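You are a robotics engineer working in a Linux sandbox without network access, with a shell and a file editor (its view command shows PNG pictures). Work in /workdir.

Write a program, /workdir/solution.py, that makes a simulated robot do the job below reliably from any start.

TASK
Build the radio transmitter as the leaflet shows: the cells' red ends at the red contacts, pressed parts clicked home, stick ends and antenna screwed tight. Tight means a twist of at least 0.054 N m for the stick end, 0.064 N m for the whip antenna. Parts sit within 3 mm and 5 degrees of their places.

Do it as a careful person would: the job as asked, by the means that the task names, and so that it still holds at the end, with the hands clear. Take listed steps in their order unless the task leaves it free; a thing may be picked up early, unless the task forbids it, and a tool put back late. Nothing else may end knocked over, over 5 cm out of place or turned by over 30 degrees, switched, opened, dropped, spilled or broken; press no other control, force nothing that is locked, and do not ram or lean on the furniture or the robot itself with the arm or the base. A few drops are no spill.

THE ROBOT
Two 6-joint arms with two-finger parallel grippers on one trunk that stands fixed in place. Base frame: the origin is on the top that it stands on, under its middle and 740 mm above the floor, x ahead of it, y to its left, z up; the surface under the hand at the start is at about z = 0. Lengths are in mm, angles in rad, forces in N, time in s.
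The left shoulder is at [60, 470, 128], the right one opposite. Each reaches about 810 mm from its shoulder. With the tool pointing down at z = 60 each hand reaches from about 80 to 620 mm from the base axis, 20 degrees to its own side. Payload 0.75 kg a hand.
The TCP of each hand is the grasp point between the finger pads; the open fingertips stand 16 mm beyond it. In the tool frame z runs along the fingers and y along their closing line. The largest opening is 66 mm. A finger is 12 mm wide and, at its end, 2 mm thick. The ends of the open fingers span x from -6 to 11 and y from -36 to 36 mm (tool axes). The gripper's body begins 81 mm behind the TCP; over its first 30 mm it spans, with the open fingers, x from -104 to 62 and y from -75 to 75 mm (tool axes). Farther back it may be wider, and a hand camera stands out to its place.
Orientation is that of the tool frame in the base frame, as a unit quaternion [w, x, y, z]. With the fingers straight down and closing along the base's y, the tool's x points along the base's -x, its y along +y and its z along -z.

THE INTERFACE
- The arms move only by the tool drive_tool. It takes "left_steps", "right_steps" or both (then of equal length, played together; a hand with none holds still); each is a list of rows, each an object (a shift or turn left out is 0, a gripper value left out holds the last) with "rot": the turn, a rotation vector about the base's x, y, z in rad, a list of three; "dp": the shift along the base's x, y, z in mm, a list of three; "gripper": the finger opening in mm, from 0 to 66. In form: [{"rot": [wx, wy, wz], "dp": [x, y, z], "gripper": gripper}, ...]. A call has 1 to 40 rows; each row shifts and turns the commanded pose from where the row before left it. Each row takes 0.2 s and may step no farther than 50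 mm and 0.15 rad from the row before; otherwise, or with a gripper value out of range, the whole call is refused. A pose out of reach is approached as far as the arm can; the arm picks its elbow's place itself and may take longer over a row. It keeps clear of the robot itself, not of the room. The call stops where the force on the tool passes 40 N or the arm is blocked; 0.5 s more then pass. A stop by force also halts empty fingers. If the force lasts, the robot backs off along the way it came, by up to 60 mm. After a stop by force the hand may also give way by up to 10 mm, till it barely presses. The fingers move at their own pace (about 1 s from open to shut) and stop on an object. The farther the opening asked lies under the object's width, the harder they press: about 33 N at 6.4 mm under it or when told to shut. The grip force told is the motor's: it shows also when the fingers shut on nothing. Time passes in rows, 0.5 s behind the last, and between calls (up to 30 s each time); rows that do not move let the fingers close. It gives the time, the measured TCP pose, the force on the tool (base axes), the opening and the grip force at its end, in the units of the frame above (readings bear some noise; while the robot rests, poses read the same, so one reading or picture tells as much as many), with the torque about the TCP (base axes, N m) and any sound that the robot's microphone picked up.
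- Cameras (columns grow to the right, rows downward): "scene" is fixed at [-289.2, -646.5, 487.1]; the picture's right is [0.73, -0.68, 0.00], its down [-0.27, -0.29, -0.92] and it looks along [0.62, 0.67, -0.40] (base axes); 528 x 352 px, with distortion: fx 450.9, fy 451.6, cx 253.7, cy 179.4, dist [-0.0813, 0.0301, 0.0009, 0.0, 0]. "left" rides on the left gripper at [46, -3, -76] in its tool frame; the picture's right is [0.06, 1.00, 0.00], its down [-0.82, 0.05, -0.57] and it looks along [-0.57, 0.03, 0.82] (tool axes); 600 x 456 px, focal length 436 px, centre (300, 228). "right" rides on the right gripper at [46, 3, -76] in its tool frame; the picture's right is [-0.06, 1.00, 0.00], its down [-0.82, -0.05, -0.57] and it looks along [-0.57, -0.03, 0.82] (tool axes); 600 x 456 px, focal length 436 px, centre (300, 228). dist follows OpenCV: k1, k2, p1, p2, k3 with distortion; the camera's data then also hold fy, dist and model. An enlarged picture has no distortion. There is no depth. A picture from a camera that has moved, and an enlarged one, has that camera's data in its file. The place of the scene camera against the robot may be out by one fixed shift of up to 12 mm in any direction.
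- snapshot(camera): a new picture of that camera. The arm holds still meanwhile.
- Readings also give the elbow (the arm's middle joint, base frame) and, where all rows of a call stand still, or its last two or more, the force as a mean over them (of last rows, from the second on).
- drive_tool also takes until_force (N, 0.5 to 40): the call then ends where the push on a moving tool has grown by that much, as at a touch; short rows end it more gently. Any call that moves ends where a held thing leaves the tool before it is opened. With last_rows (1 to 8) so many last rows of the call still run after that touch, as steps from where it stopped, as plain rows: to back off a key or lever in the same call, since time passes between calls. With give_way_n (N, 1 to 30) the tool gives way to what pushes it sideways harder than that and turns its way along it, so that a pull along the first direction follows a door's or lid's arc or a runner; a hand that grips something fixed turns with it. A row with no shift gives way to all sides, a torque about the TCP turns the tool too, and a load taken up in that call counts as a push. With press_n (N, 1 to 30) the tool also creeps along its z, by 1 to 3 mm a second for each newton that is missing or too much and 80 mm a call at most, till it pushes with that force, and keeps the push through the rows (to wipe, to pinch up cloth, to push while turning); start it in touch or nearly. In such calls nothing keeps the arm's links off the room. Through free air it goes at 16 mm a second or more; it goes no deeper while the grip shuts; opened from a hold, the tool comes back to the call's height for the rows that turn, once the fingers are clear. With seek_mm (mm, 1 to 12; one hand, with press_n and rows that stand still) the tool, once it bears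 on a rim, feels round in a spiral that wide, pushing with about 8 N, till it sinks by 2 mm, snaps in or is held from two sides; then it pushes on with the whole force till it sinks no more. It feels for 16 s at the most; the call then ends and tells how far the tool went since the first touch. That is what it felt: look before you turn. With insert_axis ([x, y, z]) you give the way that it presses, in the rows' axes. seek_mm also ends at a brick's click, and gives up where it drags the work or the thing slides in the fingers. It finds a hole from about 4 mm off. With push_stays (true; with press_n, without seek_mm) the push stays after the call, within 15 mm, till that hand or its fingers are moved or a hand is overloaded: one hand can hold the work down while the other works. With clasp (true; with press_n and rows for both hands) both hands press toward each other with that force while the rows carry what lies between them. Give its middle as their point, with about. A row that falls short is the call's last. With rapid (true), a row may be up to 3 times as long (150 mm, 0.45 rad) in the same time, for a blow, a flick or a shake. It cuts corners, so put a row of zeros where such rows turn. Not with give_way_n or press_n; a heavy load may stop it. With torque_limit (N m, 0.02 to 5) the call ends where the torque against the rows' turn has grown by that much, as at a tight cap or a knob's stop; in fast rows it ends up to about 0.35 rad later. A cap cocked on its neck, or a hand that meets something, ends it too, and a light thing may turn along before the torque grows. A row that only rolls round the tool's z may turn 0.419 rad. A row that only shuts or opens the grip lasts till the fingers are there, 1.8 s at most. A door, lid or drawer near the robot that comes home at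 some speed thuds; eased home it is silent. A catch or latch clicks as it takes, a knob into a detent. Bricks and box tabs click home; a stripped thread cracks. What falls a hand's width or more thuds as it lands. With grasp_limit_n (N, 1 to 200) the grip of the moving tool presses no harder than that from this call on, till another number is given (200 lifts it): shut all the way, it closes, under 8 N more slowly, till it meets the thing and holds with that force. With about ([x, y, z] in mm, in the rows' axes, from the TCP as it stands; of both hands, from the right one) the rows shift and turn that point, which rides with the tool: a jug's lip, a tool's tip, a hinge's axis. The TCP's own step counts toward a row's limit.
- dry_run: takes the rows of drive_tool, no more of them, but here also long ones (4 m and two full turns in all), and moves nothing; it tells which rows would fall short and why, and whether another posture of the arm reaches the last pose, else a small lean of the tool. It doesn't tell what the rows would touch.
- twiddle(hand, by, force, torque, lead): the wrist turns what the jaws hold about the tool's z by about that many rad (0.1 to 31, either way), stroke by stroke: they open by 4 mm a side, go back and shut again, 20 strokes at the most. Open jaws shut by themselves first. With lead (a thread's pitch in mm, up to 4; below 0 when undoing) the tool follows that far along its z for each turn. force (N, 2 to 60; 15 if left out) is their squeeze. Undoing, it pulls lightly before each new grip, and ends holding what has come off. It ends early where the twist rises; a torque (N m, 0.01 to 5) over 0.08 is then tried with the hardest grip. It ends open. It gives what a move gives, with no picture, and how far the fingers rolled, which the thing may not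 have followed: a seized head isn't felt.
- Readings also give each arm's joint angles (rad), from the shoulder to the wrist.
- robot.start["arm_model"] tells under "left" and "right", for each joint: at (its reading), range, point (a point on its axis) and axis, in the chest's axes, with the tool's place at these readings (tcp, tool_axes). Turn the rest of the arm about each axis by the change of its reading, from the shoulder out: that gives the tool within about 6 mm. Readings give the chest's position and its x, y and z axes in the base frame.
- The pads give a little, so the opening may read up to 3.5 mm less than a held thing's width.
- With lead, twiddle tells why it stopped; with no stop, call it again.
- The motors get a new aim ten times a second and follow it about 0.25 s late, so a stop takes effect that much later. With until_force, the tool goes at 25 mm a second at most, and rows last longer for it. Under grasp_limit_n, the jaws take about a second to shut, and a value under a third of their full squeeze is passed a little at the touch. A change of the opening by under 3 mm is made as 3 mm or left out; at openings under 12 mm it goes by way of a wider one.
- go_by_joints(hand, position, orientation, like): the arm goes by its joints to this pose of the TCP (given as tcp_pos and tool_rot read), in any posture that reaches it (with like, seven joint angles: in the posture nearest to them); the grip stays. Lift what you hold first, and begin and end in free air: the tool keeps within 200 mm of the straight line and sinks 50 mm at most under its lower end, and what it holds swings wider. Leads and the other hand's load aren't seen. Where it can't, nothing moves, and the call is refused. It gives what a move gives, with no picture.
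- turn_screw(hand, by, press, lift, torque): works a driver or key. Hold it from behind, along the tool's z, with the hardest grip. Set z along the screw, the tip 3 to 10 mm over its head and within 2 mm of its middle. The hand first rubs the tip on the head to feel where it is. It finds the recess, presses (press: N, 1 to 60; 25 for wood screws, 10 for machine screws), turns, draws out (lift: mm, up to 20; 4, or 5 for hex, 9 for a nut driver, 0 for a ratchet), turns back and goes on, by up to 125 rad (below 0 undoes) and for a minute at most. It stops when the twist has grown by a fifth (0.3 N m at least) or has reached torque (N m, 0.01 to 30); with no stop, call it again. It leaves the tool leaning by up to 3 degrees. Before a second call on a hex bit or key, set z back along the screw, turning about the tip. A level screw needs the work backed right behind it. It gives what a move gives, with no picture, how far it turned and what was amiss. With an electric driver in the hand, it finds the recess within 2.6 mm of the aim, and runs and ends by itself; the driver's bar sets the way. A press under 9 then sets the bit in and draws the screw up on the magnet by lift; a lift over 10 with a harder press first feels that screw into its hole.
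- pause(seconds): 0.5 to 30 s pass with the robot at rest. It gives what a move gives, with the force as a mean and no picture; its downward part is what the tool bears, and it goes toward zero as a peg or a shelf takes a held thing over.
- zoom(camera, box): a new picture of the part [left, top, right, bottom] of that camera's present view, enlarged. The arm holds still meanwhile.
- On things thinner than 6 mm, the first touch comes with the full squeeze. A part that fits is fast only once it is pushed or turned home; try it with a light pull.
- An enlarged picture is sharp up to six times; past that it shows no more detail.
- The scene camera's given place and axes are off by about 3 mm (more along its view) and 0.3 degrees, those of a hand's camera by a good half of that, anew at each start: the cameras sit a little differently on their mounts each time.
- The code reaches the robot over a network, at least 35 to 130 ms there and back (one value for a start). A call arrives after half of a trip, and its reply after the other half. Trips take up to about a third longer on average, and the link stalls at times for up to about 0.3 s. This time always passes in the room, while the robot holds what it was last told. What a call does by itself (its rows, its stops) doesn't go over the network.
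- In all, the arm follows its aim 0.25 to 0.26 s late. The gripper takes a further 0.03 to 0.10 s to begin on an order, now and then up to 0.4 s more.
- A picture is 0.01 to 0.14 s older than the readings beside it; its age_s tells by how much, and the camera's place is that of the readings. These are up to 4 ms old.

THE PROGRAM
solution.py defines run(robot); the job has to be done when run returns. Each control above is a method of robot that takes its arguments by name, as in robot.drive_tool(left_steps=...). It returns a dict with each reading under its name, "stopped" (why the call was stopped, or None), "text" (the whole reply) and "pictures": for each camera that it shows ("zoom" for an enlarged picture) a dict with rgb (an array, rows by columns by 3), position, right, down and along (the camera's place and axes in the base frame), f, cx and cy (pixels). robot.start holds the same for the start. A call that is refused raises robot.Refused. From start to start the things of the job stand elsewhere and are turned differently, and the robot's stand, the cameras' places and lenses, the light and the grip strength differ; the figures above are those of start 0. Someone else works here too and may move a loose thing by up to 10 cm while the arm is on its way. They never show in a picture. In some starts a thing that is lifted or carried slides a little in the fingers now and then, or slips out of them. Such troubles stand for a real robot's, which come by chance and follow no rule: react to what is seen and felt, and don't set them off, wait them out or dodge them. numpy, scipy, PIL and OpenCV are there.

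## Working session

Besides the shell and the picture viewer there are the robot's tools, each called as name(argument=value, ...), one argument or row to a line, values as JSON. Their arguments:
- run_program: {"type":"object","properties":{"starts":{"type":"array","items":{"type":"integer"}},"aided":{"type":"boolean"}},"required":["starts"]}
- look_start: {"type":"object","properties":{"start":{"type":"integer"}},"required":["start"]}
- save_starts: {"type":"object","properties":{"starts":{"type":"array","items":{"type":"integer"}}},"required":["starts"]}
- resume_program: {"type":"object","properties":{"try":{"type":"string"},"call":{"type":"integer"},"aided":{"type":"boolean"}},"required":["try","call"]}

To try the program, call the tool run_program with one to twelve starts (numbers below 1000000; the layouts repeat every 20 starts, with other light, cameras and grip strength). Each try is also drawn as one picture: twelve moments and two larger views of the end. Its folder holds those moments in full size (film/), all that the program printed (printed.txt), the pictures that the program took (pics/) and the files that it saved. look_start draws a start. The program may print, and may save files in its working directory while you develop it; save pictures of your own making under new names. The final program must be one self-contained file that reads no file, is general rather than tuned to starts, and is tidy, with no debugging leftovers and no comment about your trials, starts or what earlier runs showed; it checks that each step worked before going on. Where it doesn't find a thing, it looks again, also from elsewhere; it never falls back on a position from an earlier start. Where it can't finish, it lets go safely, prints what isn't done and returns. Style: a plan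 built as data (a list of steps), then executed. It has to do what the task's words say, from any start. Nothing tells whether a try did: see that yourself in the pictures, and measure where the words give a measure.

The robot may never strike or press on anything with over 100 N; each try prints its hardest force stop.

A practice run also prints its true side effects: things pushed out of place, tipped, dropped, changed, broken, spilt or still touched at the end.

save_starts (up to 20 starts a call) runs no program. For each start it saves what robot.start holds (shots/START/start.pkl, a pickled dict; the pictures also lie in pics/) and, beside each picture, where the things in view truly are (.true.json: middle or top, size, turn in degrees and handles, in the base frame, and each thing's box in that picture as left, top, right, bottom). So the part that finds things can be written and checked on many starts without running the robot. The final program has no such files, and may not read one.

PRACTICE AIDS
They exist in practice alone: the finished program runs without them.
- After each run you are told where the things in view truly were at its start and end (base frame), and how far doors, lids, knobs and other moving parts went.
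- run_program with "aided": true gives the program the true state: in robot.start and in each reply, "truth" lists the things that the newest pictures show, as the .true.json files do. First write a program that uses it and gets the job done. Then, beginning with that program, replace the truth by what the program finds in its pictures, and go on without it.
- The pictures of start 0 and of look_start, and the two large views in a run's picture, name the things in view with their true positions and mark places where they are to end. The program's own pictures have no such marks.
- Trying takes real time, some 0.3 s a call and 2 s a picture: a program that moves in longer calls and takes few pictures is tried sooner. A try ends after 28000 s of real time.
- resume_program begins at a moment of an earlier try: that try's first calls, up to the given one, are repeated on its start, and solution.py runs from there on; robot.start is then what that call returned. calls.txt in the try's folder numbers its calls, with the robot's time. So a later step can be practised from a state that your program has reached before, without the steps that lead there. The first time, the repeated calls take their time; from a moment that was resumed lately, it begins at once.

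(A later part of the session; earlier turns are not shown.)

```bash
cd /workdir; cat dev/find.py dev/fit.py
```

```text
from arm import *

# ---------------------------------------------------------------- finding things


class View:
    """A hand camera's picture, with the place it was taken from and what stands in its way."""

    def __init__(self, arm, points=None):
        self.picture = arm.picture(points)
        self.arm, self.read, self.blinds = arm, arm.read, arm.blinds()
        self.data = arm.last  # dev
        VIEWS.append(0)  # dev

    @property
    def eye(self):
        return forward(self.arm.side, self.read + self.arm.bias) @ self.arm.mount

    def ground(self, height, pitch):
        """A grid on the table under what the picture shows at that height."""
        eye = self.eye
        drop = eye[2, 3] - height
        return ground_grid(eye[:3, 3] + eye[:3, 2] * drop / -eye[2, 2], 300 * drop / self.picture.f, pitch, 3)

    def colours(self, points, layer=None):
        """The colours at points in the room, and whether those are in sight."""
        seen = apply(inv(self.eye), points)
        pixels = self.picture.project(seen)
        clear = np.all((pixels > 1) & (pixels < self.picture.size - 1), axis=-1) & (seen[..., 2] > 20)
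        rays = self.picture.rays(pixels[clear])
        free = np.ones(len(rays), bool)
        for solids, at in self.blinds:
            free &= first_hits(solids, at, rays)[0] < 0
        clear[clear] = free
        return self.picture.colours(pixels, layer), clear

    def fit(self, solids, guess, doubt, hold, spacing=7.0, blinds=()):
        """Fits a shape that the weights `hold` (room axes) tie to the guess."""
        back = inv(self.eye)
        found = fit_shape(solids, back @ guess, [self.picture], doubt, (back @ guess, in_axes(hold, back)),
                          self.blinds + [(others, back @ at) for others, at in blinds], spacing)
        found.place, found.hold = self.eye @ found.at, loosen(in_axes(found.weights, self.eye), 0.4, 0.2)
        return found

    def painted(self, solids, place):
        """Whether the picture has a shape's colours where the shape would be."""
        at = inv(self.eye) @ place
        corners = self.picture.project(apply(at, np.vstack([s.points for s in solids])))
        pixels = np.dstack(np.meshgrid(*np.linspace(corners.min(0), corners.max(0), 40).T)).reshape(-1, 2)
        hits = first_hits(solids, at, self.picture.rays(pixels))[0]
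        paints = np.array([s.paint.split()[0] for s in solids])[hits[hits >= 0]]
        colours = self.picture.colours(pixels[None, hits >= 0])[0]
        hues = {hue: tone(hue, colours) for hue in HUES}
        shares = [np.mean(hues[paint][paints == paint] > 0.3) if paint in HUES
                  else np.mean(np.max(list(hues.values()), axis=0)[paints == paint] < 0.6)
                  for paint in set(paints) if np.mean(paints == paint) > 0.1]
        note("   painted", np.array(shares))  # dev
        return min(shares) > 0.3


def ground_grid(centre, half, pitch, z):
    x, y = np.meshgrid(*(c + pitch * np.arange(-int(half / pitch), int(half / pitch) + 1) for c in centre[:2]))
    return np.dstack([x, y, np.full_like(x, z)])


def stencil(solids, rest):
    """A resting shape seen from above, a pixel to the mm: each paint's mask and height, and the shape's surround."""
    corners = apply(rest, np.vstack([s.points for s in solids]))
    grid = ground_grid((0, 0), np.linalg.norm(corners[:, :2], axis=1).max() + 8, 1.0, 0.0)
    rays = grid.reshape(-1, 3) - 5000 * Z
    hits, depths = first_hits(solids, pose(-5000 * Z) @ rest, rays / np.linalg.norm(rays, axis=1, keepdims=True))
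    paints = np.array([s.paint.split()[0] for s in solids] + ["none"])[hits].reshape(grid.shape[:2])
    window = cv2.dilate(np.uint8(paints != "none"), cv2.getStructuringElement(cv2.MORPH_ELLIPSE, (13, 13))) > 0
    masks = {p: paints == p for p in np.unique(paints) if p not in ("none", "blind", "grey")}
    masks = {p: m for p, m in masks.items() if m.sum() > 0.025 * window.sum()}
    return masks, {p: 5000 - float(np.median(depths[m.ravel()])) for p, m in masks.items()}, window


def spots(views, solids, rest, period, count=4):
    """Where a shape lying as `rest` may be in the views: (score, pose), the best first.

    period: the turn after which the shape looks the same, 0 if it is round.
    """
    masks, heights, window = stencil(solids, rest)
    pitch = 3.0 if len(window) > 150 else 1.5
    middle, size = (len(window) - 1) / 2, int(len(window) / pitch) // 2 * 2 + 1
    yaws = np.arange(0, period - 0.01, math.radians(10 if len(window) > 55 else 22.5)) if period else [0.0]
    shares = {p: m.sum() ** 0.5 / sum(other.sum() ** 0.5 for other in masks.values()) for p, m in masks.items()}
    stamps = {}
    for paint, mask in masks.items():
        rim = blur(mask, 1.0) - blur(mask, 2 * pitch)
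        stamps[paint] = blur(mask / mask.sum() - (window & ~mask) / (window & ~mask).sum(), 1.0), rim / np.abs(rim).sum()
    kernels = []
    for yaw in yaws:
        turn = pitch * rot(-Z * yaw)[:2, :2]
        warp = np.c_[turn, middle - turn @ [size // 2, size // 2]]
        kernels.append({p: [cv2.warpAffine(s, warp, (size, size), flags=cv2.WARP_INVERSE_MAP | cv2.INTER_LINEAR) * pitch ** 2
                            for s in pair] for p, pair in stamps.items()})
    found = []
    for view in views:
        eye = view.eye
        grid = view.ground(min(heights.values()), pitch)
        clear = view.colours(grid + min(heights.values()) * Z)[1]
        if clear.sum() < 100:
            continue
        scores = np.zeros((len(yaws),) + clear.shape)
        for paint, height in heights.items():
            layer = np.float32(tone(paint, view.picture.rgb))
            tones = view.picture.colours(view.picture.project(apply(inv(eye), grid + height * Z)), layer)
            tones = np.float32(np.where(clear, tones, np.median(tones[clear])))
            rims = np.tanh((tones - blur(tones, 2.0)) / 0.04) * clear
            for score, kernel in zip(scores, kernels):
                area, rim = kernel[paint]
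                score += shares[paint] * (np.tanh(cv2.filter2D(tones, -1, area) / 0.3) + cv2.filter2D(rims, -1, rim)) / 2
        found += peaks(scores * clear, grid, yaws, rest)
    return best_apart(found, count)


def peaks(scores, grid, yaws, rest):
    best = scores.max(0)
    return [(float(best[row, column]), flat(*grid[row, column], yaws[scores[:, row, column].argmax()]) @ rest)
            for row, column in np.argwhere((best >= cv2.dilate(best, np.ones((11, 11)))) & (best > 0.08))]


def best_apart(found, count):
    kept = []
    for spot in sorted(found, key=lambda s: -s[0]):
        if len(kept) < count and all(norm(spot[1][:2, 3] - other[1][:2, 3]) > 12 for other in kept):
            kept.append(spot)
    return kept


def knurled_spots(views, lying, level, count):
    """Where a stick end may be. Steel has no colour, so it goes by the run of the edges: stripes, or a ring."""
    points = ground_grid((0, 0), 18, 1.0, 0.0)[..., :2] @ (1, 1j)
    yaws, stamps = np.arange(24 if lying else 1) * math.pi / 24, []
    for yaw in yaws:
        along, across = np.abs((points / np.exp(1j * yaw)).real), np.abs((points / np.exp(1j * yaw)).imag)
        if lying:
            zones = (-0.6, (along < 9) & (across < 5.5)), (0.4, np.exp(-(along - 10) ** 2) * (across < 5)), \
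                (0.3, (along > 12) & (across < 6))
        else:
            zones = (1.1, np.exp(-2 * (np.abs(points) - 5.6) ** 2)),
        turn = np.exp(2j * (yaw if lying else np.angle(points)))
        stamps.append(turn * sum(weight * zone / zone.sum() for weight, zone in zones))
    found, height = [], level + (6 if lying else 20)
    for view in views:
        light = blur(np.log(view.picture.raw.mean(-1) + 12), 0.3 + 0.25 * view.picture.f / view.eye[2, 3])
        fine = view.ground(height, 0.5)
        light = view.picture.colours(view.picture.project(apply(inv(view.eye), fine + height * Z)), light)
        slope = np.gradient(light, axis=1) + 1j * np.gradient(light, axis=0)
        run = slope ** 2 / (np.abs(slope) ** 2 + (0.012 + 3 * np.median(np.abs(slope))) ** 2)
        clear = view.colours(fine[::2, ::2] + height * Z)[1]
        run = [blur(part, 0.8)[::2, ::2] * clear for part in (run.real, run.imag)]
        scores = np.array([cv2.filter2D(run[0], -1, s.real) + cv2.filter2D(run[1], -1, s.imag) for s in stamps])
        found += peaks(scores * clear, fine[::2, ::2], yaws, pose(level * Z))
    return best_apart(found, count)


def stripes(view, place):
    """Puts the place of a lying stick end right by its stripes, keeping its height. Gives it, and how striped it is."""
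    grid = ground_grid((0, 0), 16, 0.1, 6.0)
    for stage in range(4):
        light = view.picture.colours(view.picture.project(apply(inv(view.eye) @ place, grid)), view.picture.raw).mean(-1)
        if stage % 2 == 0:
            slope = np.gradient(blur(light[100:-100, 100:-100], 1.5))
            place = place @ flat(0, 0, 0, np.angle(((slope[0] - 1j * slope[1]) ** 2).sum()) / 2)
            continue
        ripple = light - cv2.GaussianBlur(light, (1, 9), 1)
        profile = ripple[:, 100:-100].mean(1)
        row = np.convolve(np.minimum(np.abs(profile), 2.5), np.ones(127), "valid").argmax()
        ripple, profile = ripple[row:row + 127], profile[row:row + 127]
        likeness = np.clip(profile @ ripple / (profile @ profile + 1e-6), 0, 0.6) / 0.6
        column = np.convolve(likeness, np.ones(191), "valid").argmax()
        place = place @ flat(*grid[row + 63, column + 95, :2])
        grid[..., 2] += np.sqrt(np.maximum(36 - grid[..., 1] ** 2, 0))
    inside = np.abs(np.arange(len(likeness)) - column - 95) <= 95
    covered = np.convolve(np.abs(profile) > 0.4, np.ones(7), "same") > 0
    in_sight = view.colours(apply(place, grid[120:201:20, 60:261:20]))[1]
    return place, float((likeness[inside].mean() - likeness[~inside].mean()) * covered.mean() * in_sight.mean()) ** 2
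from geom import *

# ---------------------------------------------------------------- matching shapes to pictures

HUES = {"red": (1, -.6, -.4), "blue": (-.7, -.3, 1), "green": (-.6, 1, -.4), "yellow": (.55, .45, -1),
        "orange": (1, -.1, -.9)}


def blur(image, sigma):
    return cv2.GaussianBlur(np.float32(image), (0, 0), sigma)


def tone(paint, rgb):
    """How much colours look like a paint; only differences of it mean anything."""
    light = rgb.mean(-1) + 12
    if paint in HUES:
        return np.clip(rgb @ np.array(HUES[paint], np.float32) / light, -0.2, 1.0)
    return {"black": -0.6, "white": 0.6}.get(paint, 0.0) * np.log(light)


class Picture:
    def __init__(self, data):
        self.raw = data["rgb"].astype(np.float32)
        self.rgb = blur(self.raw, 0.8)
        self.f, self.middle = data["f"], np.array([data["cx"], data["cy"]])
        self.size = np.array(self.rgb.shape[1::-1])

    def project(self, points):
        """Pixels of points given in the camera's frame."""
        return self.f * points[..., :2] / np.maximum(points[..., 2:], 1.0) + self.middle

    def rays(self, pixels):
        pixels = np.asarray(pixels, float)
        rays = np.concatenate([(pixels - self.middle) / self.f, np.ones(pixels.shape[:-1] + (1,))], -1)
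        return rays / np.linalg.norm(rays, axis=-1, keepdims=True)

    def colours(self, pixels, layer=None):
        return cv2.remap(self.rgb if layer is None else layer, np.float32(pixels - 0.5), None, cv2.INTER_LINEAR,
                         borderMode=cv2.BORDER_REPLICATE)

    def creases(self):
        """1 where the picture has a sharp edge, else 0; soft shadows don't count."""
        light, scale = np.log(self.raw + 25), 0.55 + self.f / 1500
        ripple = blur(np.abs(blur(light, scale) - blur(light, 2 * scale)).max(-1), scale)
        return np.float32(ripple > 0.008 + 2.2 * np.median(ripple))


def first_hits(solids, at, rays):
    """Index and distance of the piece that each camera ray meets first (-1: none)."""
    eye = inv(at)[:3, 3]
    depths = np.array([s.span(eye, rays @ at[:3, :3])[0] for s in solids])
    return np.where(np.isfinite(depths.min(0)), depths.argmin(0), -1), depths.min(0)


def outline(solids, at, picture, blinds=(), spacing=7.0):
    """Visible outline points of a shape posed at `at` in the camera's frame.

    Gives the points, their outward directions in the picture, and the paints inside and outside.
    blinds lists (solids, pose) of other things that may stand in the way.
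    """
    eye = inv(at)[:3, 3]
    points, normals, owners = [], [], []
    for k, (a, b, beside, side) in ((k, e) for k, s in enumerate(solids) if s.paint != "blind" for e in s.edges(eye)):
        pa, pb = picture.project(apply(at, a)), picture.project(apply(at, b))
        length = np.minimum(np.linalg.norm(pb - pa, axis=1), 4000) + 1e-6
        ends = np.cumsum(length)
        along = np.arange(spacing / 2, length.sum(), spacing)
        e = np.searchsorted(ends, along)
        share = ((along - ends[e]) / length[e] + 1)[:, None]
        normal = (pb - pa)[e][:, ::-1] * (1, -1)
        normal /= np.linalg.norm(normal, axis=1, keepdims=True) + 1e-9
        outward = side * np.einsum("ij,ij->i", normal, pa[e] - picture.project(apply(at, beside)))
        points.append(a[e] + (b - a)[e] * share)
        normals.append(normal * np.sign(outward)[:, None])
        owners.append(np.full(len(e), k))
    points, normals, owners = map(np.concatenate, (points, normals, owners))
    seen = apply(at, points)
    pixels = picture.project(seen)
    keep = (seen[:, 2] > 20) & np.all((pixels > 6) & (pixels < picture.size - 6), axis=1)
    points, normals, owners, pixels, seen = (v[keep] for v in (points, normals, owners, pixels, seen))
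    far = np.linalg.norm(seen, axis=1)
    rays = picture.rays(pixels[None] + np.array([-0.3, 0.3, -2.0, 2.0])[:, None, None] * normals).reshape(-1, 3)
    hits = first_hits(solids, at, rays)[0].reshape(4, -1)
    paints = np.array([s.paint for s in solids] + ["none"])[hits]
    sliver = (paints[1] != paints[3]) & (paints[0] != "orange")  # the module's edge stands out even beside a sliver
    keep = (hits[0] == owners) & (paints[0] == paints[2]) & ~sliver
    keep &= (paints[0] != paints[1]) & (paints[1] != "blind")
    for others, where in blinds:
        keep &= np.all(first_hits(others, where, rays[2 * len(far):])[1].reshape(2, -1) > far - 1, axis=0)
    return points[keep], normals[keep], paints[0][keep], paints[1][keep]


def match(picture, pixels, normals, inside, outside, reach):
    """The edge that suits each outline point best within reach: its distance in pixels and its strength."""
    step = max(1.0, reach / 24)
    count = int(reach / step) + 4
    along = np.arange(-count, count + 1) * step
    grid = pixels[:, None] + along[None, :, None] * normals[:, None]
    beside = normals[:, None, ::-1] * (1.2, -1.2)
    colours = (picture.colours(grid) + picture.colours(grid + beside) + picture.colours(grid - beside)) / 3
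    change = np.linalg.norm(colours[:, 2:] - colours[:, :-2], axis=2)
    before, here, after = change[:, :-2], change[:, 1:-1], change[:, 2:]
    strength = np.zeros_like(here)
    for paints in set(zip(inside, outside)):
        rows = (inside == paints[0]) & (outside == paints[1])
        near, far = (paint.split()[0] for paint in paints)
        tones = tone(near, colours[rows]) - tone(far, colours[rows])
        light = tone("white", colours[rows])
        either_way = 2 if near in (far, "steel") else 0.5 if far == "steel" else 0
        strength[rows] = tones[:, :-4] - tones[:, 4:] + either_way * np.abs(light[:, :-4] - light[:, 4:])
    strength = np.where((here >= before) & (here > after) & (here > 3), np.clip(strength, 0, 0.8), 0)
    best = (np.sqrt(strength) * np.exp(-(along[2:-2] / reach) ** 2)).argmax(1)
    pick = np.arange(len(best)), best
    bend = np.minimum(before[pick] + after[pick] - 2 * here[pick], -1e-6)
    fine = np.clip(0.5 * (before[pick] - after[pick]) / bend, -0.5, 0.5)
    return along[2:-2][best] + fine * step, strength[pick]


def spread(shift, turn):
    """Weights that hold a pose to within shift (mm) and turn (degrees), each one number or three."""
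    return np.diag(1 / np.r_[np.ones(3) * shift, np.radians(np.ones(3) * turn)] ** 2)


def loosen(weights, shift, turn):
    return np.linalg.inv(np.linalg.inv(weights) + np.linalg.inv(spread(shift, turn)))


def in_axes(weights, t):
    """The same weights, told in the axes that the pose t is given in."""
    axes = np.kron(np.eye(2), t[:3, :3])
    return axes @ weights @ axes.T


class Fit:
    """A shape's pose in the camera's frame, with how much of its outline the pictures bear out."""

    def __init__(self, at, share, count, weights):
        self.at, self.share, self.count, self.weights = at, share, count, weights


def fit_shape(solids, guess, pictures, doubt=4.0, prior=None, blinds=(), spacing=7.0):
    """Moves a shape from the guess till its outline lies on the pictures' edges.

    doubt: how far off the guess may be, in mm. prior: (pose, weights) in the camera's frame.
    """
    at = guess
    anchor, hold = prior or (guess, spread(15, 10))
    share, count, weights = 0.0, 0, hold
    for stage in range(12):
        distance = max(norm(apply(at, solids[0].centre)), 40)
        reaches = [max(2.5, doubt * 0.55 ** stage * p.f / distance) for p in pictures]
        rows = []
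        for picture, reach in zip(pictures, reaches):
            points, normals, inside, outside = outline(solids, at, picture, blinds, spacing * (1 if reach < 6 else 1.5))
            if len(points):
                pixels = picture.project(apply(at, points))
                shift, strength = match(picture, pixels, normals, inside, outside, reach)
                edge = (pixels + shift[:, None] * normals - picture.middle) / picture.f
                rows.append(np.c_[points, normals, edge, np.minimum(strength / 0.3, 1) * (strength > 0.04),
                                  np.tile([picture.f, reach], (len(points), 1))])
        if not rows or sum(map(len, rows)) < 8:
            return Fit(at, 0.0, 0, hold)
        rows = np.vstack(rows)
        points, normals, edge, trust, f, reach = rows[:, :3], rows[:, 3:5], rows[:, 5:7], *rows[:, 7:].T
        for scale in (1.0, 0.6, 0.4, 0.3):
            seen = apply(at, points)
            plane = seen[:, :2] / seen[:, 2:]
            miss = f * np.einsum("ij,ij->i", normals, edge - plane)
            slope = np.c_[normals, -np.einsum("ij,ij->i", normals, plane)] * (f / seen[:, 2])[:, None]
            jacobian = np.c_[slope, np.cross(seen - at[:3, 3], slope)]
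            weight = trust / (1 + (miss / (reach * scale)) ** 2) ** 2 / (0.8 * reach) ** 2
            weights = jacobian.T @ (jacobian * weight[:, None]) + hold
            at = nudge(at, np.linalg.solve(weights, jacobian.T @ (weight * miss) + hold @ offset(at, anchor)))
        good = (trust > 0.15) & (np.abs(miss) < 1.0 + f / 1500)
        share, count = float(good.mean()), int(good.sum())
        if max(reaches) <= 2.5:
            break
    return Fit(at, share, count, weights)
```

```bash
cd /workdir; ls runs | tail -12; cat dev/S.sh; dev/S.sh 040_start59 | tail -30; grep -n "candidates\|inspect" runs/040_start59/log.txt | tail -30 | cut -c1-260
```

```text
037_start69
038_start69
039_start69
040_start54
040_start55
040_start56
040_start57
040_start58
040_start59
040_start60
040_start65
040_start67
#!/bin/bash
# short summary of a run's log
for d in $(for n in "$@"; do ls -d /workdir/runs/$n*; done); do echo "## $d"; python3 - $d <<'P'
import re,sys
out=[]
for l in open(sys.argv[1]+'/log.txt'):
    l=re.sub(r'\s+',' ',l.replace('array','')).replace('[ ','[').replace(' ]',']').strip()
    w=l.split()
    if not w: continue
    if l.startswith('====='): out.append('\n'+l[6:].replace('real ','r').replace('cpu ','c').replace('sim ','s')+':')
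    elif w[0]=='TROUBLE': out.append('!!'+l[8:]+'!!')
    elif w[0]=='inspect':
        m=re.search(r'\] (-?[\d.]+) (\d+) \[([^]]*)\] \[([^]]*)\]$',l)
        out.append('I(%s @%s)'%(m[1],','.join(str(round(float(x))) for x in m[3].split())) if m else 'I(none)')
    elif w[0]=='choose': out.append('C(%s/%s)'%(w[1],w[-1]))
    elif w[0]=='hover': m=re.match(r'hover \[([^]]*)\] (\S+)',l); out.append('H(%s|%s)'%(m[1],m[2]))
    elif l.startswith('in hand'):
        v=[float(x) for x in re.search(r'\[([^]]*)\]',l)[1].split()]; big=max(map(abs,v[:3]))>2.2 or max(map(abs,v[3:]))>3
        out.append('h'+w[2]+(str(v) if big else ''))
    elif w[0]=='sight':
        m=re.findall(r'\[([^]]*)\]',l); s=max(map(float,m[0].split())); v=[float(x) for x in m[1].split()]
        if s<0.55 or max(map(abs,v[:2]))>2.5: out.append('s%.2f%s'%(s,v[:2]))
    elif w[0]=='pressed': out.append('P'+w[1]+('*' if 'snap' in l else ''))
    elif w[0]=='set' and w[1]!='down': v=[float(x) for x in re.search(r'\[([^]]*)\]',l)[1].split()]; out.append('set%s(%.1f,%.0f°)'%(w[1],sum(x*x for x in v[:3])**.5,sum(x*x for x in v[3:5])**.5))
    elif w[0]=='tight?': out.append('T(%s %s)'%(w[1],w[3]))
    elif w[0] in('align','ends','lean','spot') or l.startswith(('case ease','case goal','travel short')): out.append('{'+l[:70]+'}')
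    elif w[0]=='SAID' and 'snap' not in l and 'as much as was asked' not in l: out.append('<'+l[5:110]+'>')
print(' '.join(out))
P
done
## /workdir/runs/040_start59

look round with the left hand r0 c0 s0 MB 121: 
look round with the right hand r40 c1 s26.5 MB 207: {align right [1.57 1.11 0.01] [0.29 -0.14] 0.4 [-0. 0.12 -0.37 -0.05 0.} 
set the case within reach r88 c4 s57.0 MB 243: {case ease -8.61 [288.1 -42.04 0.25] 162.43} {case goal [255. -20. 180.01] 21.49 30.0} H(7. 7.|0.74) {align right [0.01 -0.17 0.] [0.04 -0.04] 0.26 [-0.14 0.14 -0.4 -0.03 0} {case ease 20.98 [256.22 -20.14 0.28] -179.72} 
first cell r167 c6 s104.2 MB 295: I(0.74 @243,-195,6) C(-0.13/-0.03) H(1.2 1.2|0.65) h0.72 h0.79 h0.94 h0.81 P-0.88* set0.81(2.3,1°) 
second cell r250 c9 s155.3 MB 295: I(0.97 @274,-424,-1) C(0.29/0.35) H(7. 7.|0.9) h0.74 h0.77 P-0.72* set0.73(0.6,0°) 
radio module r306 c12 s196.0 MB 295: I(0.94 @256,193,4) C(0.37/0.36) H(7. 7.|0.97) h0.86 h1.0 P-1.65* set0.88(0.8,1°) 
red gimbal r371 c15 s244.6 MB 308: <left left hand out of reach, approached as far as the arm can: row 4 (row 4: the arm is stretched; short > I(0.9 @417,-197,5) C(0.24/0.19) H(7. 7.|0.81) h0.72 h0.62 P-0.83 set0.64(1.0,0°) 
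blue gimbal r434 c20 s294.2 MB 315: I(0.85 @423,-277,5) C(0.19/0.16) H(7. 7.|0.83) <right stopped in row 4 (right hand): the held thing left the tool; the commanded pose is now the measured> !!blue gimbal the blue gimbal slipped out of the fingers!! I(0.89 @417,-272,6) C(0.18/0.14) H(7. 7.|0.81) h0.66[-1.25, -0.72, 5.72, 0.14, -2.89, -0.21] !!blue gimbal the blue gimbal has slid too far in the fingers!! {spot 0.71 [384. -450. 0.]} I(0.9 @387,-451,0) C(0.33/0.28) H(7. 7.|0.83) h0.6[-0.8, -0.99, 3.75, 0.92, -1.46, -0.17] h0.64 P-0.4 set0.68(0.9,0°) 
face plate r678 c30 s414.6 MB 326: I(0.97 @375,225,14) C(0.41/0.31) H(7. 7.|0.86) h0.97 h0.94 P6.13 h0.95 h0.94 P7.41 !!face plate the face plate doesn't enter its seat!! h0.97[-0.24, 0.21, 2.43, -1.51, 1.18, -0.27] h0.97 P0.96* set0.97(1.0,0°) 
screen r897 c36 s524.3 MB 340: I(0.99 @269,287,4) C(0.38/0.36) H(4. 4.|0.98) h0.85[0.19, -0.28, -0.6, -0.04, 3.38, -0.06] h0.84 P0.35* set0.72(0.4,5°) 
first trim knob r966 c38 s579.8 MB 340: I(0.84 @339,-303,5) C(0.4/0.35) H(7. 7.|0.72) h0.77 h0.79 P0.11* set0.76(0.2,0°) 
second trim knob r1015 c40 s624.4 MB 340: I(0.34 @430,-341,3) I(0.39 @430,-342,2) I(0.36 @430,-342,-1) I(0.35 @424,-345,1) I(0.37 @430,-342,2) I(0.33 @430,-341,2) !!second trim knob the trim knob is not to be seen!! I(0.32 @429,-341,2) I(0.26 @430,-342,3) I(0.39 @429,-342,2) I(0.39 @430,-342,2) I(0.36 @429,-344,3) I(0.35 @430,-341,3) !!second trim knob the trim knob is not to be seen!! I(0.43 @430,-341,2) I(0.36 @429,-341,2) I(0.4 @430,-342,2) I(0.29 @430,-342,0) I(0.37 @430,-343,3) I(0.33 @429,-342,2) !!second trim knob the trim knob is not to be seen!! I(0.39 @429,-341,2) I(0.35 @430,-342,2) I(0.39 @429,-342,2) I(0.34 @430,-342,2) I(0.38 @430,-342,2) I(0.36 @429,-343,2) !!second trim knob the trim knob is not to be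 seen!! I(0.39 @430,-342,3) I(0.35 @429,-341,-3) I(0.4 @429,-341,3) I(0.37 @430,-342,1) I(0.38 @430,-342,3) I(0.29 @430,-342,0) !!second trim knob the trim knob is not to be seen!! I(0.36 @429,-342,2) I(0.34 @430,-342,3) I(0.36 @430,-341,3) I(0.41 @430,-342,3) I(0.34 @429,-342,2) !!second trim knob the trim knob is not to be seen!! 
end r1364 c70 s984.4:
584:inspect trim knob 0.0 [ 428.2  -339.21    3.  ] [0.11 0.27 0.08 0.09 0.29 0.06 0.06 0.04 0.26 0.25 0.02 0.04] 0.29 57 [ 430.01 -342.33    0.06] [-0.24 -1.09  4.13]
586:candidates 0.0 [(0.88, 0.0, array([ 469., -354.])), (0.67, 0.0, array([ 429., -340.])), (0.85, 8.5, array([ 470., -354.])), (0.62, 8.5, array([ 429., -340.]))]
587:inspect trim knob 0.0 [ 429.19 -339.78    3.  ] [0.37 0.05 0.28 0.27 0.04 0.3  0.33 0.25 0.   0.01 0.35 0.22] 0.37 60 [ 430.09 -342.67    2.56] [-0.   -0.    3.42]
589:inspect trim knob 0.0 [ 429.21 -339.78    3.  ] [0.09 0.33 0.06 0.06 0.31 0.05 0.04 0.01 0.32 0.18 0.03 0.01] 0.33 55 [ 429.25 -341.71    2.3 ] [ 0.  -0.  -0.3]
593:candidates 0.0 [(0.88, 0.0, array([ 469., -354.])), (0.68, 0.0, array([ 430., -340.])), (0.86, 8.5, array([ 469., -354.])), (0.63, 8.5, array([ 428., -338.]))]
594:inspect trim knob 0.0 [ 429.69 -339.97    3.  ] [0.36 0.12 0.39 0.31 0.08 0.35 0.29 0.25 0.05 0.03 0.33 0.26] 0.39 65 [ 429.15 -341.47    2.29] [ 0.06  0.05 -2.73]
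596:inspect trim knob 0.0 [ 428.22 -338.47    3.  ] [0.08 0.35 0.11 0.06 0.33 0.04 0.06 0.04 0.31 0.25 0.06 0.02] 0.35 58 [ 430.15 -342.16    2.5 ] [-0.    0.   -2.88]
598:candidates 0.0 [(0.88, 0.0, array([ 469., -354.])), (0.66, 0.0, array([ 429., -340.])), (0.84, 8.5, array([ 469., -354.])), (0.61, 8.5, array([ 428., -340.]))]
599:inspect trim knob 0.0 [ 429.46 -339.72    3.  ] [0.39 0.09 0.37 0.28 0.06 0.31 0.29 0.25 0.03 0.02 0.26 0.2 ] 0.39 65 [ 429.37 -341.72    2.38] [0.   0.   2.66]
601:inspect trim knob 0.0 [ 427.99 -339.72    3.  ] [0.07 0.26 0.04 0.06 0.34 0.02 0.02 0.04 0.34 0.23 0.01 0.02] 0.34 64 [ 430.07 -341.72    2.39] [-0.43  0.01  0.12]
603:candidates 0.0 [(0.89, 0.0, array([ 469., -354.])), (0.69, 0.0, array([ 430., -340.])), (0.85, 8.5, array([ 469., -354.])), (0.62, 8.5, array([ 430., -340.]))]
604:inspect trim knob 0.0 [ 429.53 -340.29    3.  ] [0.38 0.07 0.36 0.23 0.04 0.29 0.27 0.22 0.07 0.02 0.34 0.27] 0.38 62 [ 429.51 -341.63    1.92] [-0.    0.   -6.78]
606:inspect trim knob 0.0 [ 429.55 -340.3     3.  ] [0.06 0.36 0.11 0.04 0.23 0.06 0.01 0.01 0.29 0.23 0.05 0.  ] 0.36 60 [ 428.55 -342.72    2.44] [ 0.   -0.   -5.64]
610:candidates 0.0 [(0.89, 0.0, array([ 470., -354.])), (0.68, 0.0, array([ 429., -341.])), (0.86, 8.5, array([ 468., -354.])), (0.62, 8.5, array([ 429., -341.]))]
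611:inspect trim knob 0.0 [ 429.2  -340.64    3.  ] [ 0.35  0.05  0.39  0.38  0.04  0.32  0.35  0.15  0.01 -0.    0.31  0.24] 0.39 63 [ 430.24 -341.54    2.82] [-0.    0.01 -1.05]
613:inspect trim knob 0.0 [ 429.23 -340.64    3.  ] [0.08 0.31 0.08 0.05 0.35 0.05 0.02 0.   0.32 0.23 0.04 0.04] 0.35 69 [ 429.22 -341.32   -2.71] [0.31 0.25 2.25]
615:candidates 0.0 [(0.88, 0.0, array([ 469., -354.])), (0.7, 0.0, array([ 429., -340.])), (0.85, 8.5, array([ 469., -354.])), (0.64, 8.5, array([ 429., -340.]))]
616:inspect trim knob 0.0 [ 428.95 -340.1     3.  ] [0.4  0.08 0.38 0.28 0.07 0.32 0.28 0.29 0.05 0.06 0.32 0.23] 0.4 65 [ 429.2  -341.29    2.52] [0.03 0.02 1.64]
618:inspect trim knob 0.0 [ 428.98 -340.1     3.  ] [0.04 0.37 0.11 0.03 0.37 0.08 0.01 0.01 0.29 0.23 0.05 0.02] 0.37 70 [ 429.68 -341.75    1.44] [ 0.13  0.07 -5.29]
620:candidates 0.0 [(0.85, 0.0, array([ 467., -354.])), (0.67, 0.0, array([ 428., -340.])), (0.81, 8.5, array([ 469., -354.])), (0.62, 8.5, array([ 428., -340.]))]
621:inspect trim knob 0.0 [ 428.25 -340.12    3.  ] [0.38 0.06 0.3  0.29 0.07 0.26 0.29 0.22 0.04 0.01 0.29 0.21] 0.38 62 [ 430.13 -342.05    2.71] [-0.    0.   -1.74]
623:inspect trim knob 0.0 [ 428.29 -340.1     3.  ] [0.09 0.21 0.09 0.06 0.29 0.06 0.05 0.02 0.28 0.24 0.03 0.03] 0.29 57 [ 429.77 -341.76   -0.19] [-0.07 -0.55 -2.73]
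627:candidates 0.0 [(0.89, 0.0, array([ 469., -355.])), (0.65, 0.0, array([ 428., -340.])), (0.86, 8.5, array([ 469., -355.])), (0.63, 8.5, array([ 428., -340.]))]
628:inspect trim knob 0.0 [ 428.3  -339.52    3.  ] [0.36 0.06 0.33 0.29 0.03 0.29 0.32 0.2  0.02 0.02 0.28 0.22] 0.36 60 [ 429.39 -341.74    2.41] [-0.01 -0.01  0.46]
630:inspect trim knob 0.0 [ 428.33 -339.52    3.  ] [ 0.07  0.34  0.07  0.04  0.3   0.06 -0.   -0.01  0.29  0.22  0.03  0.01] 0.34 56 [ 429.95 -341.96    2.95] [-0.   0.  -0.2]
632:candidates 0.0 [(0.84, 0.0, array([ 467., -354.])), (0.67, 0.0, array([ 430., -341.])), (0.81, 8.5, array([ 467., -354.])), (0.65, 8.5, array([ 428., -339.]))]
633:inspect trim knob 0.0 [ 429.93 -340.51    3.  ] [0.35 0.09 0.36 0.3  0.03 0.32 0.32 0.25 0.04 0.01 0.27 0.24] 0.36 61 [ 429.86 -341.42    3.04] [-0.   -0.   -1.29]
635:inspect trim knob 0.0 [ 428.46 -339.      3.  ] [0.07 0.41 0.08 0.06 0.31 0.06 0.04 0.01 0.32 0.25 0.05 0.04] 0.41 67 [ 429.95 -341.5     3.12] [-0.    0.01 -0.41]
637:candidates 0.0 [(0.88, 0.0, array([ 468., -354.])), (0.65, 0.0, array([ 429., -340.])), (0.87, 8.5, array([ 469., -354.]))]
638:inspect trim knob 0.0 [ 429.45 -339.59    3.  ] [0.34 0.06 0.34 0.32 0.03 0.31 0.32 0.21 0.05 0.01 0.32 0.26] 0.34 56 [ 429.05 -341.58    2.39] [ 0.   -0.    3.39]
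```

```bash
cd /workdir; cat dev/kin.py dev/geom.py dev/shapes.py
```

```text
from geom import *

# ---------------------------------------------------------------- the arms' geometry

SHOULDER = {"left": np.array([60.0, 470.0, 128.0]), "right": np.array([60.0, -470.0, 128.0])}
UPPER_ARM, FOREARM, HAND = np.array([60.0, 0.0, 300.0]), 300.0, 199.7
LIMITS = np.array([[-1.335, -1.7, 0.42, -3.0, 0.12, -3.05], [1.335, 1.17, 3.05, 3.0, 2.15, 3.05]])
TOOL = rot(Y * math.pi / 2)


def chain(side, q):
    """The tool's pose, and each joint's axis and a point on it."""
    turn, point = np.eye(3), SHOULDER[side]
    axes, points = [], []
    for axis, angle, link in zip((Z, Y, Y, X, Y, X), q - (0, 0, math.pi / 2, 0, 0, 0),
                                 (0 * X, UPPER_ARM, FOREARM * X, 0 * X, 0 * X, HAND * X)):
        axes.append(turn @ axis)
        points.append(point)
        i, j = (1, 2) if axis is X else (2, 0) if axis is Y else (0, 1)
        step = np.eye(3)
        step[i, i] = step[j, j] = math.cos(angle)
        step[j, i], step[i, j] = math.sin(angle), -math.sin(angle)
        turn = turn @ step
        point = point + turn @ link
    return pose(point, turn @ TOOL), np.array(axes), np.array(points)


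def forward(side, q):
    return chain(side, q)[0]


def jacobian(side, q):
    tool, axes, points = chain(side, q)
    return np.c_[np.cross(axes, tool[:3, 3] - points), axes].T


def backward(side, tool):
    """Joint angles for a tool pose; beyond the reach the arm comes out straight."""
    wrist = tool[:3, 3] - HAND * tool[:3, 2] - SHOULDER[side]
    waist, span, upper = heading(wrist), norm(wrist), norm(UPPER_ARM)
    crank = math.atan2(UPPER_ARM[0], UPPER_ARM[2])
    bend = math.acos(np.clip((span ** 2 - upper ** 2 - FOREARM ** 2) / (2 * upper * FOREARM), -1, 1))
    lift = math.atan2(norm(wrist[:2]), wrist[2]) - crank \
        - math.atan2(FOREARM * math.sin(bend), upper + FOREARM * math.cos(bend))
    m = (rot(Z * waist) @ rot(Y * (lift + bend + crank - math.pi / 2))).T @ tool[:3, :3] @ TOOL.T
    return np.array([waist, lift, bend + crank, math.atan2(m[1, 0], -m[2, 0]),
                     math.acos(np.clip(m[0, 0], -1, 1)), math.atan2(m[0, 1], m[0, 2])])


def grip_turn(azimuth, lean=0.0):
    """A tool pointing down, its camera toward azimuth; lean swings the fingertips to the camera's side."""
    return rot(Z * (azimuth - math.pi)) @ rot(Y * lean) @ np.diag([-1.0, 1.0, -1.0])
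import math
from itertools import pairwise, product

import cv2
import numpy as np
from scipy.optimize import least_squares
from scipy.spatial import ConvexHull
from scipy.spatial.transform import Rotation

import pickle, time, traceback  # dev
np.set_printoptions(precision=2, suppress=True, linewidth=200)  # dev
import resource  # dev
LOG, VIEWS, DEG = [], [], np.array([1, 1, 1, 57.3, 57.3, 57.3])  # dev
def note(*a):  # dev
    if not LOG: return  # dev
    print(*[round(x, 2) if isinstance(x, float) else x for x in a], file=LOG[0], flush=True)  # dev
# ---------------------------------------------------------------- poses

X, Y, Z = np.eye(3)


def rot(vector):
    return Rotation.from_rotvec(np.asarray(vector, float)).as_matrix()


def rotvec(matrix):
    return Rotation.from_matrix(matrix).as_rotvec()


def pose(position=(0, 0, 0), turn=None):
    out = np.eye(4)
    out[:3, 3] = position
    if turn is not None:
        out[:3, :3] = turn
    return out


def flat(x, y, z=0.0, yaw=0.0):
    return pose((x, y, z), rot(Z * yaw))


def raised(t, height):
    return pose(Z * height) @ t


def inv(t):
    return pose(-t[:3, :3].T @ t[:3, 3], t[:3, :3].T)


def apply(t, points):
    return np.asarray(points, float) @ t[:3, :3].T + t[:3, 3]


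def nudge(t, step):
    """The pose t shifted by step[:3] and turned by step[3:] about its own origin."""
    return pose(t[:3, 3] + step[:3], rot(step[3:]) @ t[:3, :3])


def offset(a, b):
    """The step that nudges a to b."""
    return np.r_[b[:3, 3] - a[:3, 3], rotvec(b[:3, :3] @ a[:3, :3].T)]


def norm(v):
    return float(np.linalg.norm(v))


def unit(v):
    return np.asarray(v, float) / max(norm(v), 1e-9)


def wrap(angle, period=2 * math.pi):
    return (angle + period / 2) % period - period / 2


def heading(v):
    return math.atan2(v[1], v[0])


def swing(a, b):
    """The smallest rotation that takes direction a to direction b."""
    axis = np.cross(unit(a), unit(b))
    return rot(unit(axis) * math.atan2(norm(axis), float(unit(a) @ unit(b))))


# ---------------------------------------------------------------- shapes


class Solid:
    """A convex piece of one paint, less its holes. Its outline is what pictures are matched against."""

    def __init__(self, points, paint, holes=()):
        self.points, self.paint, self.holes = np.asarray(points, float), paint, list(holes)
        hull = ConvexHull(self.points)
        normals = hull.equations[:, :3]
        self.planes = np.unique(hull.equations.round(5), axis=0)
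        face, corner = np.nonzero(hull.neighbors > np.arange(len(normals))[:, None])
        other = hull.neighbors[face, corner]
        bent = np.einsum("ij,ij->i", normals[face], normals[other]) < 0.99995
        face, corner, other = face[bent], corner[bent], other[bent]
        self.a = self.points[hull.simplices[face, (corner + 1) % 3]]
        self.b = self.points[hull.simplices[face, (corner + 2) % 3]]
        self.sides = normals[face], normals[other]
        self.centre = (self.points.min(0) + self.points.max(0)) / 2
        self.radius = np.linalg.norm(self.points - self.centre, axis=1).max()

    def moved(self, t):
        return Solid(apply(t, self.points), self.paint, [hole.moved(t) for hole in self.holes])

    def span(self, eye, rays):
        """How far each unit ray from the eye runs till it enters the piece, and till it leaves it."""
        enter, leave = np.full((2, len(rays)), np.inf)
        to = self.centre - eye
        near = np.nonzero(to @ to - (rays @ to) ** 2 < self.radius ** 2)[0]
        if len(near):
            slope = rays[near] @ self.planes[:, :3].T
            t = -(self.planes[:, :3] @ eye + self.planes[:, 3]) / np.where(slope == 0, 1e-12, slope)
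            first, last = np.where(slope < 0, t, -np.inf).max(1), np.where(slope < 0, np.inf, t).min(1)
            for hole in self.holes:
                start, end = hole.span(eye, rays[near])
                first = np.where(start < first + 0.01, np.maximum(first, end), first)
            enter[near], leave[near] = np.where((first < last - 0.01) & (first > 0), first, np.inf), last
        return enter, leave

    def edges(self, eye):
        """The edges that may bound the piece as seen from the eye, a point beside each, and which side that is on."""
        facing = [np.einsum("ij,ij->i", side, eye - self.a) > 0 for side in self.sides]
        yield self.a[facing[0] != facing[1]], self.b[facing[0] != facing[1]], self.centre, 1
        for hole in self.holes:
            mouth = np.einsum("ij,ij->i", *hole.sides) < 0.5
            yield hole.a[mouth], hole.b[mouth], hole.centre, -1

    def distance(self, points):
        """Roughly how far points lie outside the piece."""
        return (points @ self.planes[:, :3].T + self.planes[:, 3]).max(-1)


def slab(x, y, z, paint, corner=0.0, holes=()):
    """A box over the ranges x, y and z, its upright edges rounded by corner."""
    ring = [(cx + corner * math.cos(a), cy + corner * math.sin(a))
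            for k, (cx, cy) in enumerate([(x[1] - corner, y[1] - corner), (x[0] + corner, y[1] - corner),
                                          (x[0] + corner, y[0] + corner), (x[1] - corner, y[0] + corner)])
            for a in (k + np.linspace(0, 1, 5 if corner else 1)) * math.pi / 2]
    return Solid([(px, py, pz) for px, py in ring for pz in z], paint, holes)


def lathe(profile, paint, at=(0, 0), sides=32, holes=()):
    """An upright round piece; the profile lists (radius, height)."""
    angles = np.arange(sides) * 2 * math.pi / sides
    return Solid([(at[0] + r * math.cos(a), at[1] + r * math.sin(a), z) for r, z in profile for a in angles],
                 paint, holes)


def bar(profile, span, paint, place=None):
    """A profile of (x, z) drawn out along y, then placed."""
    points = [(x, y, z) for x, z in profile for y in span]
    return Solid(points if place is None else apply(place, points), paint)


def fence(centre, inner, wall, z, lead, paint):
    """Four walls round a pocket of half sizes inner, their top inner edges bevelled by lead."""
    walls = []
    for k in range(4):
        near, half = inner[k % 2], inner[1 - k % 2] + wall
        profile = [(near, z[0]), (near + wall, z[0]), (near + wall, z[1]), (near + lead[0], z[1]),
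                   (near, z[1] - lead[1])]
        walls.append(bar(profile, (-half, half), paint, flat(*centre, 0, k * math.pi / 2)))
    return walls


def cloud(solids):
    """Points along the edges of a shape, about 1.5 mm apart."""
    points = np.vstack([np.linspace(a, b, int(norm(b - a) / 1.5) + 2) for s in solids for a, b in zip(s.a, s.b)])
    return points[np.unique((points / 1.2).round(), axis=0, return_index=True)[1]]
from geom import *

# ---------------------------------------------------------------- the kit's shapes, each about the middle of its foot


def case_floor():
    """What lies inside the open case."""
    solids = [slab((-82, 82), (-60, 60), (3, 6.5), "green"), slab((-10, 10), (25, 33), (6.5, 7), "blind")]
    solids += fence((0, 16), (14.5, 18.5), 2.6, (6.5, 11.5), (1.5, 2.5), "black")
    for side, paint in ((-1, "red"), (1, "blue")):
        solids += fence((50 * side, 20), (23.4, 23.4), 2.7, (6.5, 14.55), (1.5, 2.5), paint)
        for end, contact in ((1, "red"), (-1, "black")):
            solids.append(bar([(33.15, 6.5), (37.6, 6.5), (37.6, 25.5), (36.6, 25.5), (33.15, 23.8)], (-8, 8), contact,
                              flat(42 * side, -38, 0, (1 - end) * math.pi / 2)))
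            x = 42 * side + 22 * end
            solids.append(slab((x - 3, x + 3), (-47.25, -28.75), (6.5, 10.25), "grey"))
            solids += [bar([(9.25, 6.5), (12.5, 6.5), (12.5, 21.8), (11.5, 21.8), (9.25, 18.8)], (-3, 3), "grey",
                           flat(x, -38, 0, k * math.pi / 2)) for k in (-1, 1)]
    return solids


def case_shell():
    """The case's walls and the three posts that stand out of it."""
    solids = [bar([(near - 3, 3), (near, 3), (near, 30), (near - 3, 30)], (8 - half, half - 8), "black",
                  flat(0, 0, 0, k * math.pi / 2)) for k, (near, half) in enumerate([(88, 66), (66, 88)] * 2)]
    for side in (-1, 1):
        solids.append(slab(sorted((88 * side, 94 * side)), (-50, 42), (0, 28), "blind"))
        solids += [slab(sorted((80 * side, 88 * side)), sorted((58 * end, 66 * end)), (0, 30), "blind")
                   for end in (-1, 1)]
        solids += [lathe([(5.5, 6.5), (5.5, 30), (4, 35)], "blind", (74 * side, 54), 12),
                   lathe([(2.76, 30), (2.76, 41.8), (1.76, 42.8)], "steel", (74 * side, 54), 24)]
    return solids + [lathe([(6, 6.5), (6, 30)], "blind", (0, 54), 12), lathe([(4.77, 30), (4.77, 35.1)], "yellow", (0, 54), 24),
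                     lathe([(3.08, 35.1), (3.08, 41.9), (2.08, 42.9)], "yellow", (0, 54), 24)]


def gimbal_shape(paint):
    ring = lathe([(20.2, 20.8), (20.2, 29.6), (19, 30.8)], paint, sides=48,
                 holes=[lathe([(15.95, 20.8), (15.95, 30.8)], paint, sides=48)])
    return [slab((-22.9, 22.9), (-22.9, 22.9), (0, 20.8), "black", 0.6), ring,
            lathe([(13.5, 20.8), (13.5, 28.6), (9.5, 30.8), (4.5, 32.6)], "black"),
            lathe([(4.5, 28), (4.5, 35.6)], "black", sides=16),
            lathe([(2.05, 35.6), (2.05, 43.1), (0.85, 44.3)], "steel", sides=16),
            *(lathe([(1.9, 20), (1.9, 21.5)], "white", (x, y), 16) for x in (-19.2, 19.2) for y in (-19.2, 19.2))]


def plate_shape():
    holes = [lathe([(r, 0), (r, 3.1)], "white", at, 48 if r > 10 else 24)
             for r, at in ((20.9, (-50, 20)), (20.9, (50, 20)), (5.15, (-74, 54)), (5.15, (74, 54)), (5.55, (0, 54)))]
    return [slab((-88, 88), (-66, 66), (0, 3.1), "white", 7.1, holes), slab((-12, 12), (-9, 33), (3.1, 16.2), "white", 3),
            lathe([(6, 15), (6, 16.25)], "black", (0, 20)), *fence((0, -36), (29.5, 15.5), 2.6, (3.1, 6.85), (1.5, 2.5), "black")]


MODULE = [slab((-13.07, 13.07), (-17.05, 17.05), (3.3, 14.5), "orange", 0.5), slab((-14.05, 14.05), (-18, 18), (0, 3.3), "blue"),
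          *(slab((x - 0.95, x + 0.95), (-15.05, 15.05), (14.5, 17.75), "orange") for x in range(-10, 11, 5))]
SCREEN = [slab((-29, 29), (-14.9, 14.9), (0, 11.5), "black", 0.3), slab((-25.15, 25.15), (-11.55, 11.55), (11, 11.9), "white")]
CELL = [solid.moved(pose(9 * Z, rot(Y * math.pi / 2))) for solid in (
    lathe([(8.1, -32.4), (8.87, -31.6), (8.87, 22.3)], "green", sides=40),
    lathe([(9, 22.3), (9, 31.4), (8.2, 32.2)], "red", sides=40),
    lathe([(4.1, 32.2), (4.1, 32.5)], "white", sides=24), lathe([(7.2, -32.5), (7.2, -31.4)], "white"))]
KNOB = [lathe([(8.5, 0), (8.5, 13.9)], "yellow", sides=48), lathe([(8.1, 13.9), (7.2, 15)], "yellow bevel", sides=48),
        lathe([(7.2, 14.9), (7.2, 15.02)], "yellow top", sides=48)]
STICK = [lathe([(6, 0), (6, 19)], "steel", sides=40), lathe([(5.65, 19), (5, 20)], "steel bevel", sides=40),
         lathe([(5, 19.9), (5, 20.02)], "steel top", sides=40)]
ANTENNA = [lathe([(7.3, 0), (7.65, 0.6), (7.65, 13.25), (7.3, 13.85)], "yellow", sides=40),
           lathe([(5.87, 13.85), (4.65, 65.5), (3, 69)], "black")]
FINGER = Solid([(8.1, 0.3, 16), (-2.1, 0.3, 16), (8.1, 1.9, 16), (-2.1, 1.9, 16), (24, 0.3, -60), (-15, 0.3, -60),
                (29, 25, -60), (-15, 25, -60)], "black")
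FINGERS = [FINGER, Solid(FINGER.points * (1, -1, 1), "black")]
```

```bash
cd /workdir; dev/S.sh 040_start58 | tail -5 | cut -c1-4500; echo; dev/S.sh 040_start57 | tail -5 | cut -c1-3500
```

```text
first trim knob r859 c30 s494.8 MB 340: I(0.8 @332,-327,3) C(0.41/0.36) H(7. 7.|0.62) h0.77 h0.75 P-0.61* set0.77(0.5,1°) 
second trim knob r949 c33 s542.5 MB 340: I(0.81 @171,-363,1) C(0.26/0.22) H(7. 7.|0.71) h0.65 h0.65 P6.0 h0.67 h0.68 P0.13* set0.71(0.2,1°) 
first stick end r1027 c35 s600.3 MB 340: I(0.72 @276,-211,3) {ends [0.019, 0.318] [275.8 -211.58 3.94] 128.74} {lean grasp -10.0 0.15} {spot 0.68 [330. -396. 0.]} H(7. 7.|0.9) I(0.43 @333,-396,3) !!first stick end the stick end is not where it was put!! I(0.96 @310,-161,3) C(0.43/0.36) H(7. 7.|0.52) h0.86 h0.83 P0.58 set0.67(0.7,0°) <right stopped in row 7 (right hand): the torque grew by the amount asked; the commanded pose is now the m> <right stopped in row 3 (right hand): the torque grew by the amount asked; the commanded pose is now the m> set0.73(0.5,0°) 
second stick end r1227 c44 s774.2 MB 340: I(0.69 @333,-397,3) I(0.54 @333,-396,3) I(0.48 @333,-396,3) I(0.38 @385,-319,4) !!second stick end the stick end is not to be seen!! I(0.56 @333,-396,3) I(0.7 @333,-396,3) I(0.56 @333,-396,3) I(0.37 @385,-319,3) !!second stick end the stick end is not to be seen!! I(0.35 @332,-396,3) I(0.56 @333,-396,3) I(0.46 @385,-319,3) I(0.52 @331,-392,3) I(0.49 @471,-142,3) I(0.3 @386,-319,7) !!second stick end the stick end is not to be seen!! I(0.46 @332,-392,3) I(0.45 @332,-392,3) I(0.49 @332,-396,3) I(0.39 @385,-319,7) !!second stick end the stick end is not to be seen!! I(0.55 @333,-396,3) I(0.45 @332,-392,3) I(0.56 @333,-396,3) I(0.56 @468,-159,3) C(-1.04/-1.0) H(1.2 1.2|0.22) !!second stick end the stick end has moved!! I(0.4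 @332,-396,3) I(0.56 @333,-396,3) I(0.5 @332,-396,3) !!second stick end the stick end is not to be seen!! 
end r1584 c112 s1114.9:

screen r1070 c40 s675.9 MB 342: I(0.97 @227,324,4) C(0.42/0.36) H(4. 4.|0.98) h0.87[-0.14, 0.21, -1.42, -0.51, 3.19, -0.03] h0.87 P-0.06* set0.75(0.7,3°) 
first trim knob r1122 c42 s723.2 MB 342: {align right [-25.34 -13.16 -0.04] [-2.71 -0.2] 2.62 [-0. 0.06 -0.16 -0} I(0.72 @264,-349,5) C(0.41/0.36) H(7. 7.|0.68) h0.76 h0.72 P-0.22* set0.73(0.5,1°) 
second trim knob r1181 c44 s773.4 MB 342: I(0.75 @408,-293,5) C(0.03/0.13) H(7. 7.|0.53) !!second trim knob the fingers missed the trim knob!! I(0.63 @406,-293,5) C(-0.22/-0.24) H(1.2 7.|0.64) h0.66 h0.66 P0.2* set0.72(0.3,1°) 
first stick end r1274 c48 s857.5 MB 342: I(0.81 @307,-127,3) {ends [0.036, 0.153] [306.78 -127.41 0.17] -0.29} {lean grasp -8.83 -0.06} {spot 0.71 [330. -270. 0.]} H(7. 1.2|0.88) !!first stick end the fingers met something beside the stick end!! I(0.88 @307,-127,3) {ends [0.036, 0.197] [306.44 -126.41 0.32] -0.39} {lean grasp -8.37 -0.06} {spot 0.71 [330. -270. 0.]} H(7. 1.2|0.87) !!first stick end the fingers met something beside the stick end!! I(0.85 @307,-127,3) {ends [0.036, 0.189] [306.73 -126.3 0.39] -0.41} {lean grasp -8.4 -0.06} {spot 0.71 [330. -270. 0.]} H(7. 1.2|0.85) !!first stick end the fingers met something beside the stick end!! I(0.93 @307,-127,3) {ends [0.037, 0.192] [306.57 -126.26 0.36] -0.33} {lean grasp -7.66 -0.06} {spot 0.71 [330. -270. 0.]} H(7. 1.2|0.66) !!first stick end the fingers met something beside the stick end!! I(0.9 @307,-127,3) {ends [0.035, 0.197] [306.41 -126.28 0.52] -0.36} {lean grasp -8.35 -0.05} {spot 0.71 [330. -270. 0.]} H(7. 1.2|0.61) !!first stick end the fingers met something beside the stick end!! I(0.9 @307,-127,3) {ends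 [0.036, 0.187] [306.54 -126.2 0.28] -0.32} {lean grasp -8.23 -0.06} {spot 0.71 [330. -270. 0.]} H(7. 1.2|0.62) !!first stick end the fingers met something beside the stick end!! 
end r1478 c73 s1066.9:
```

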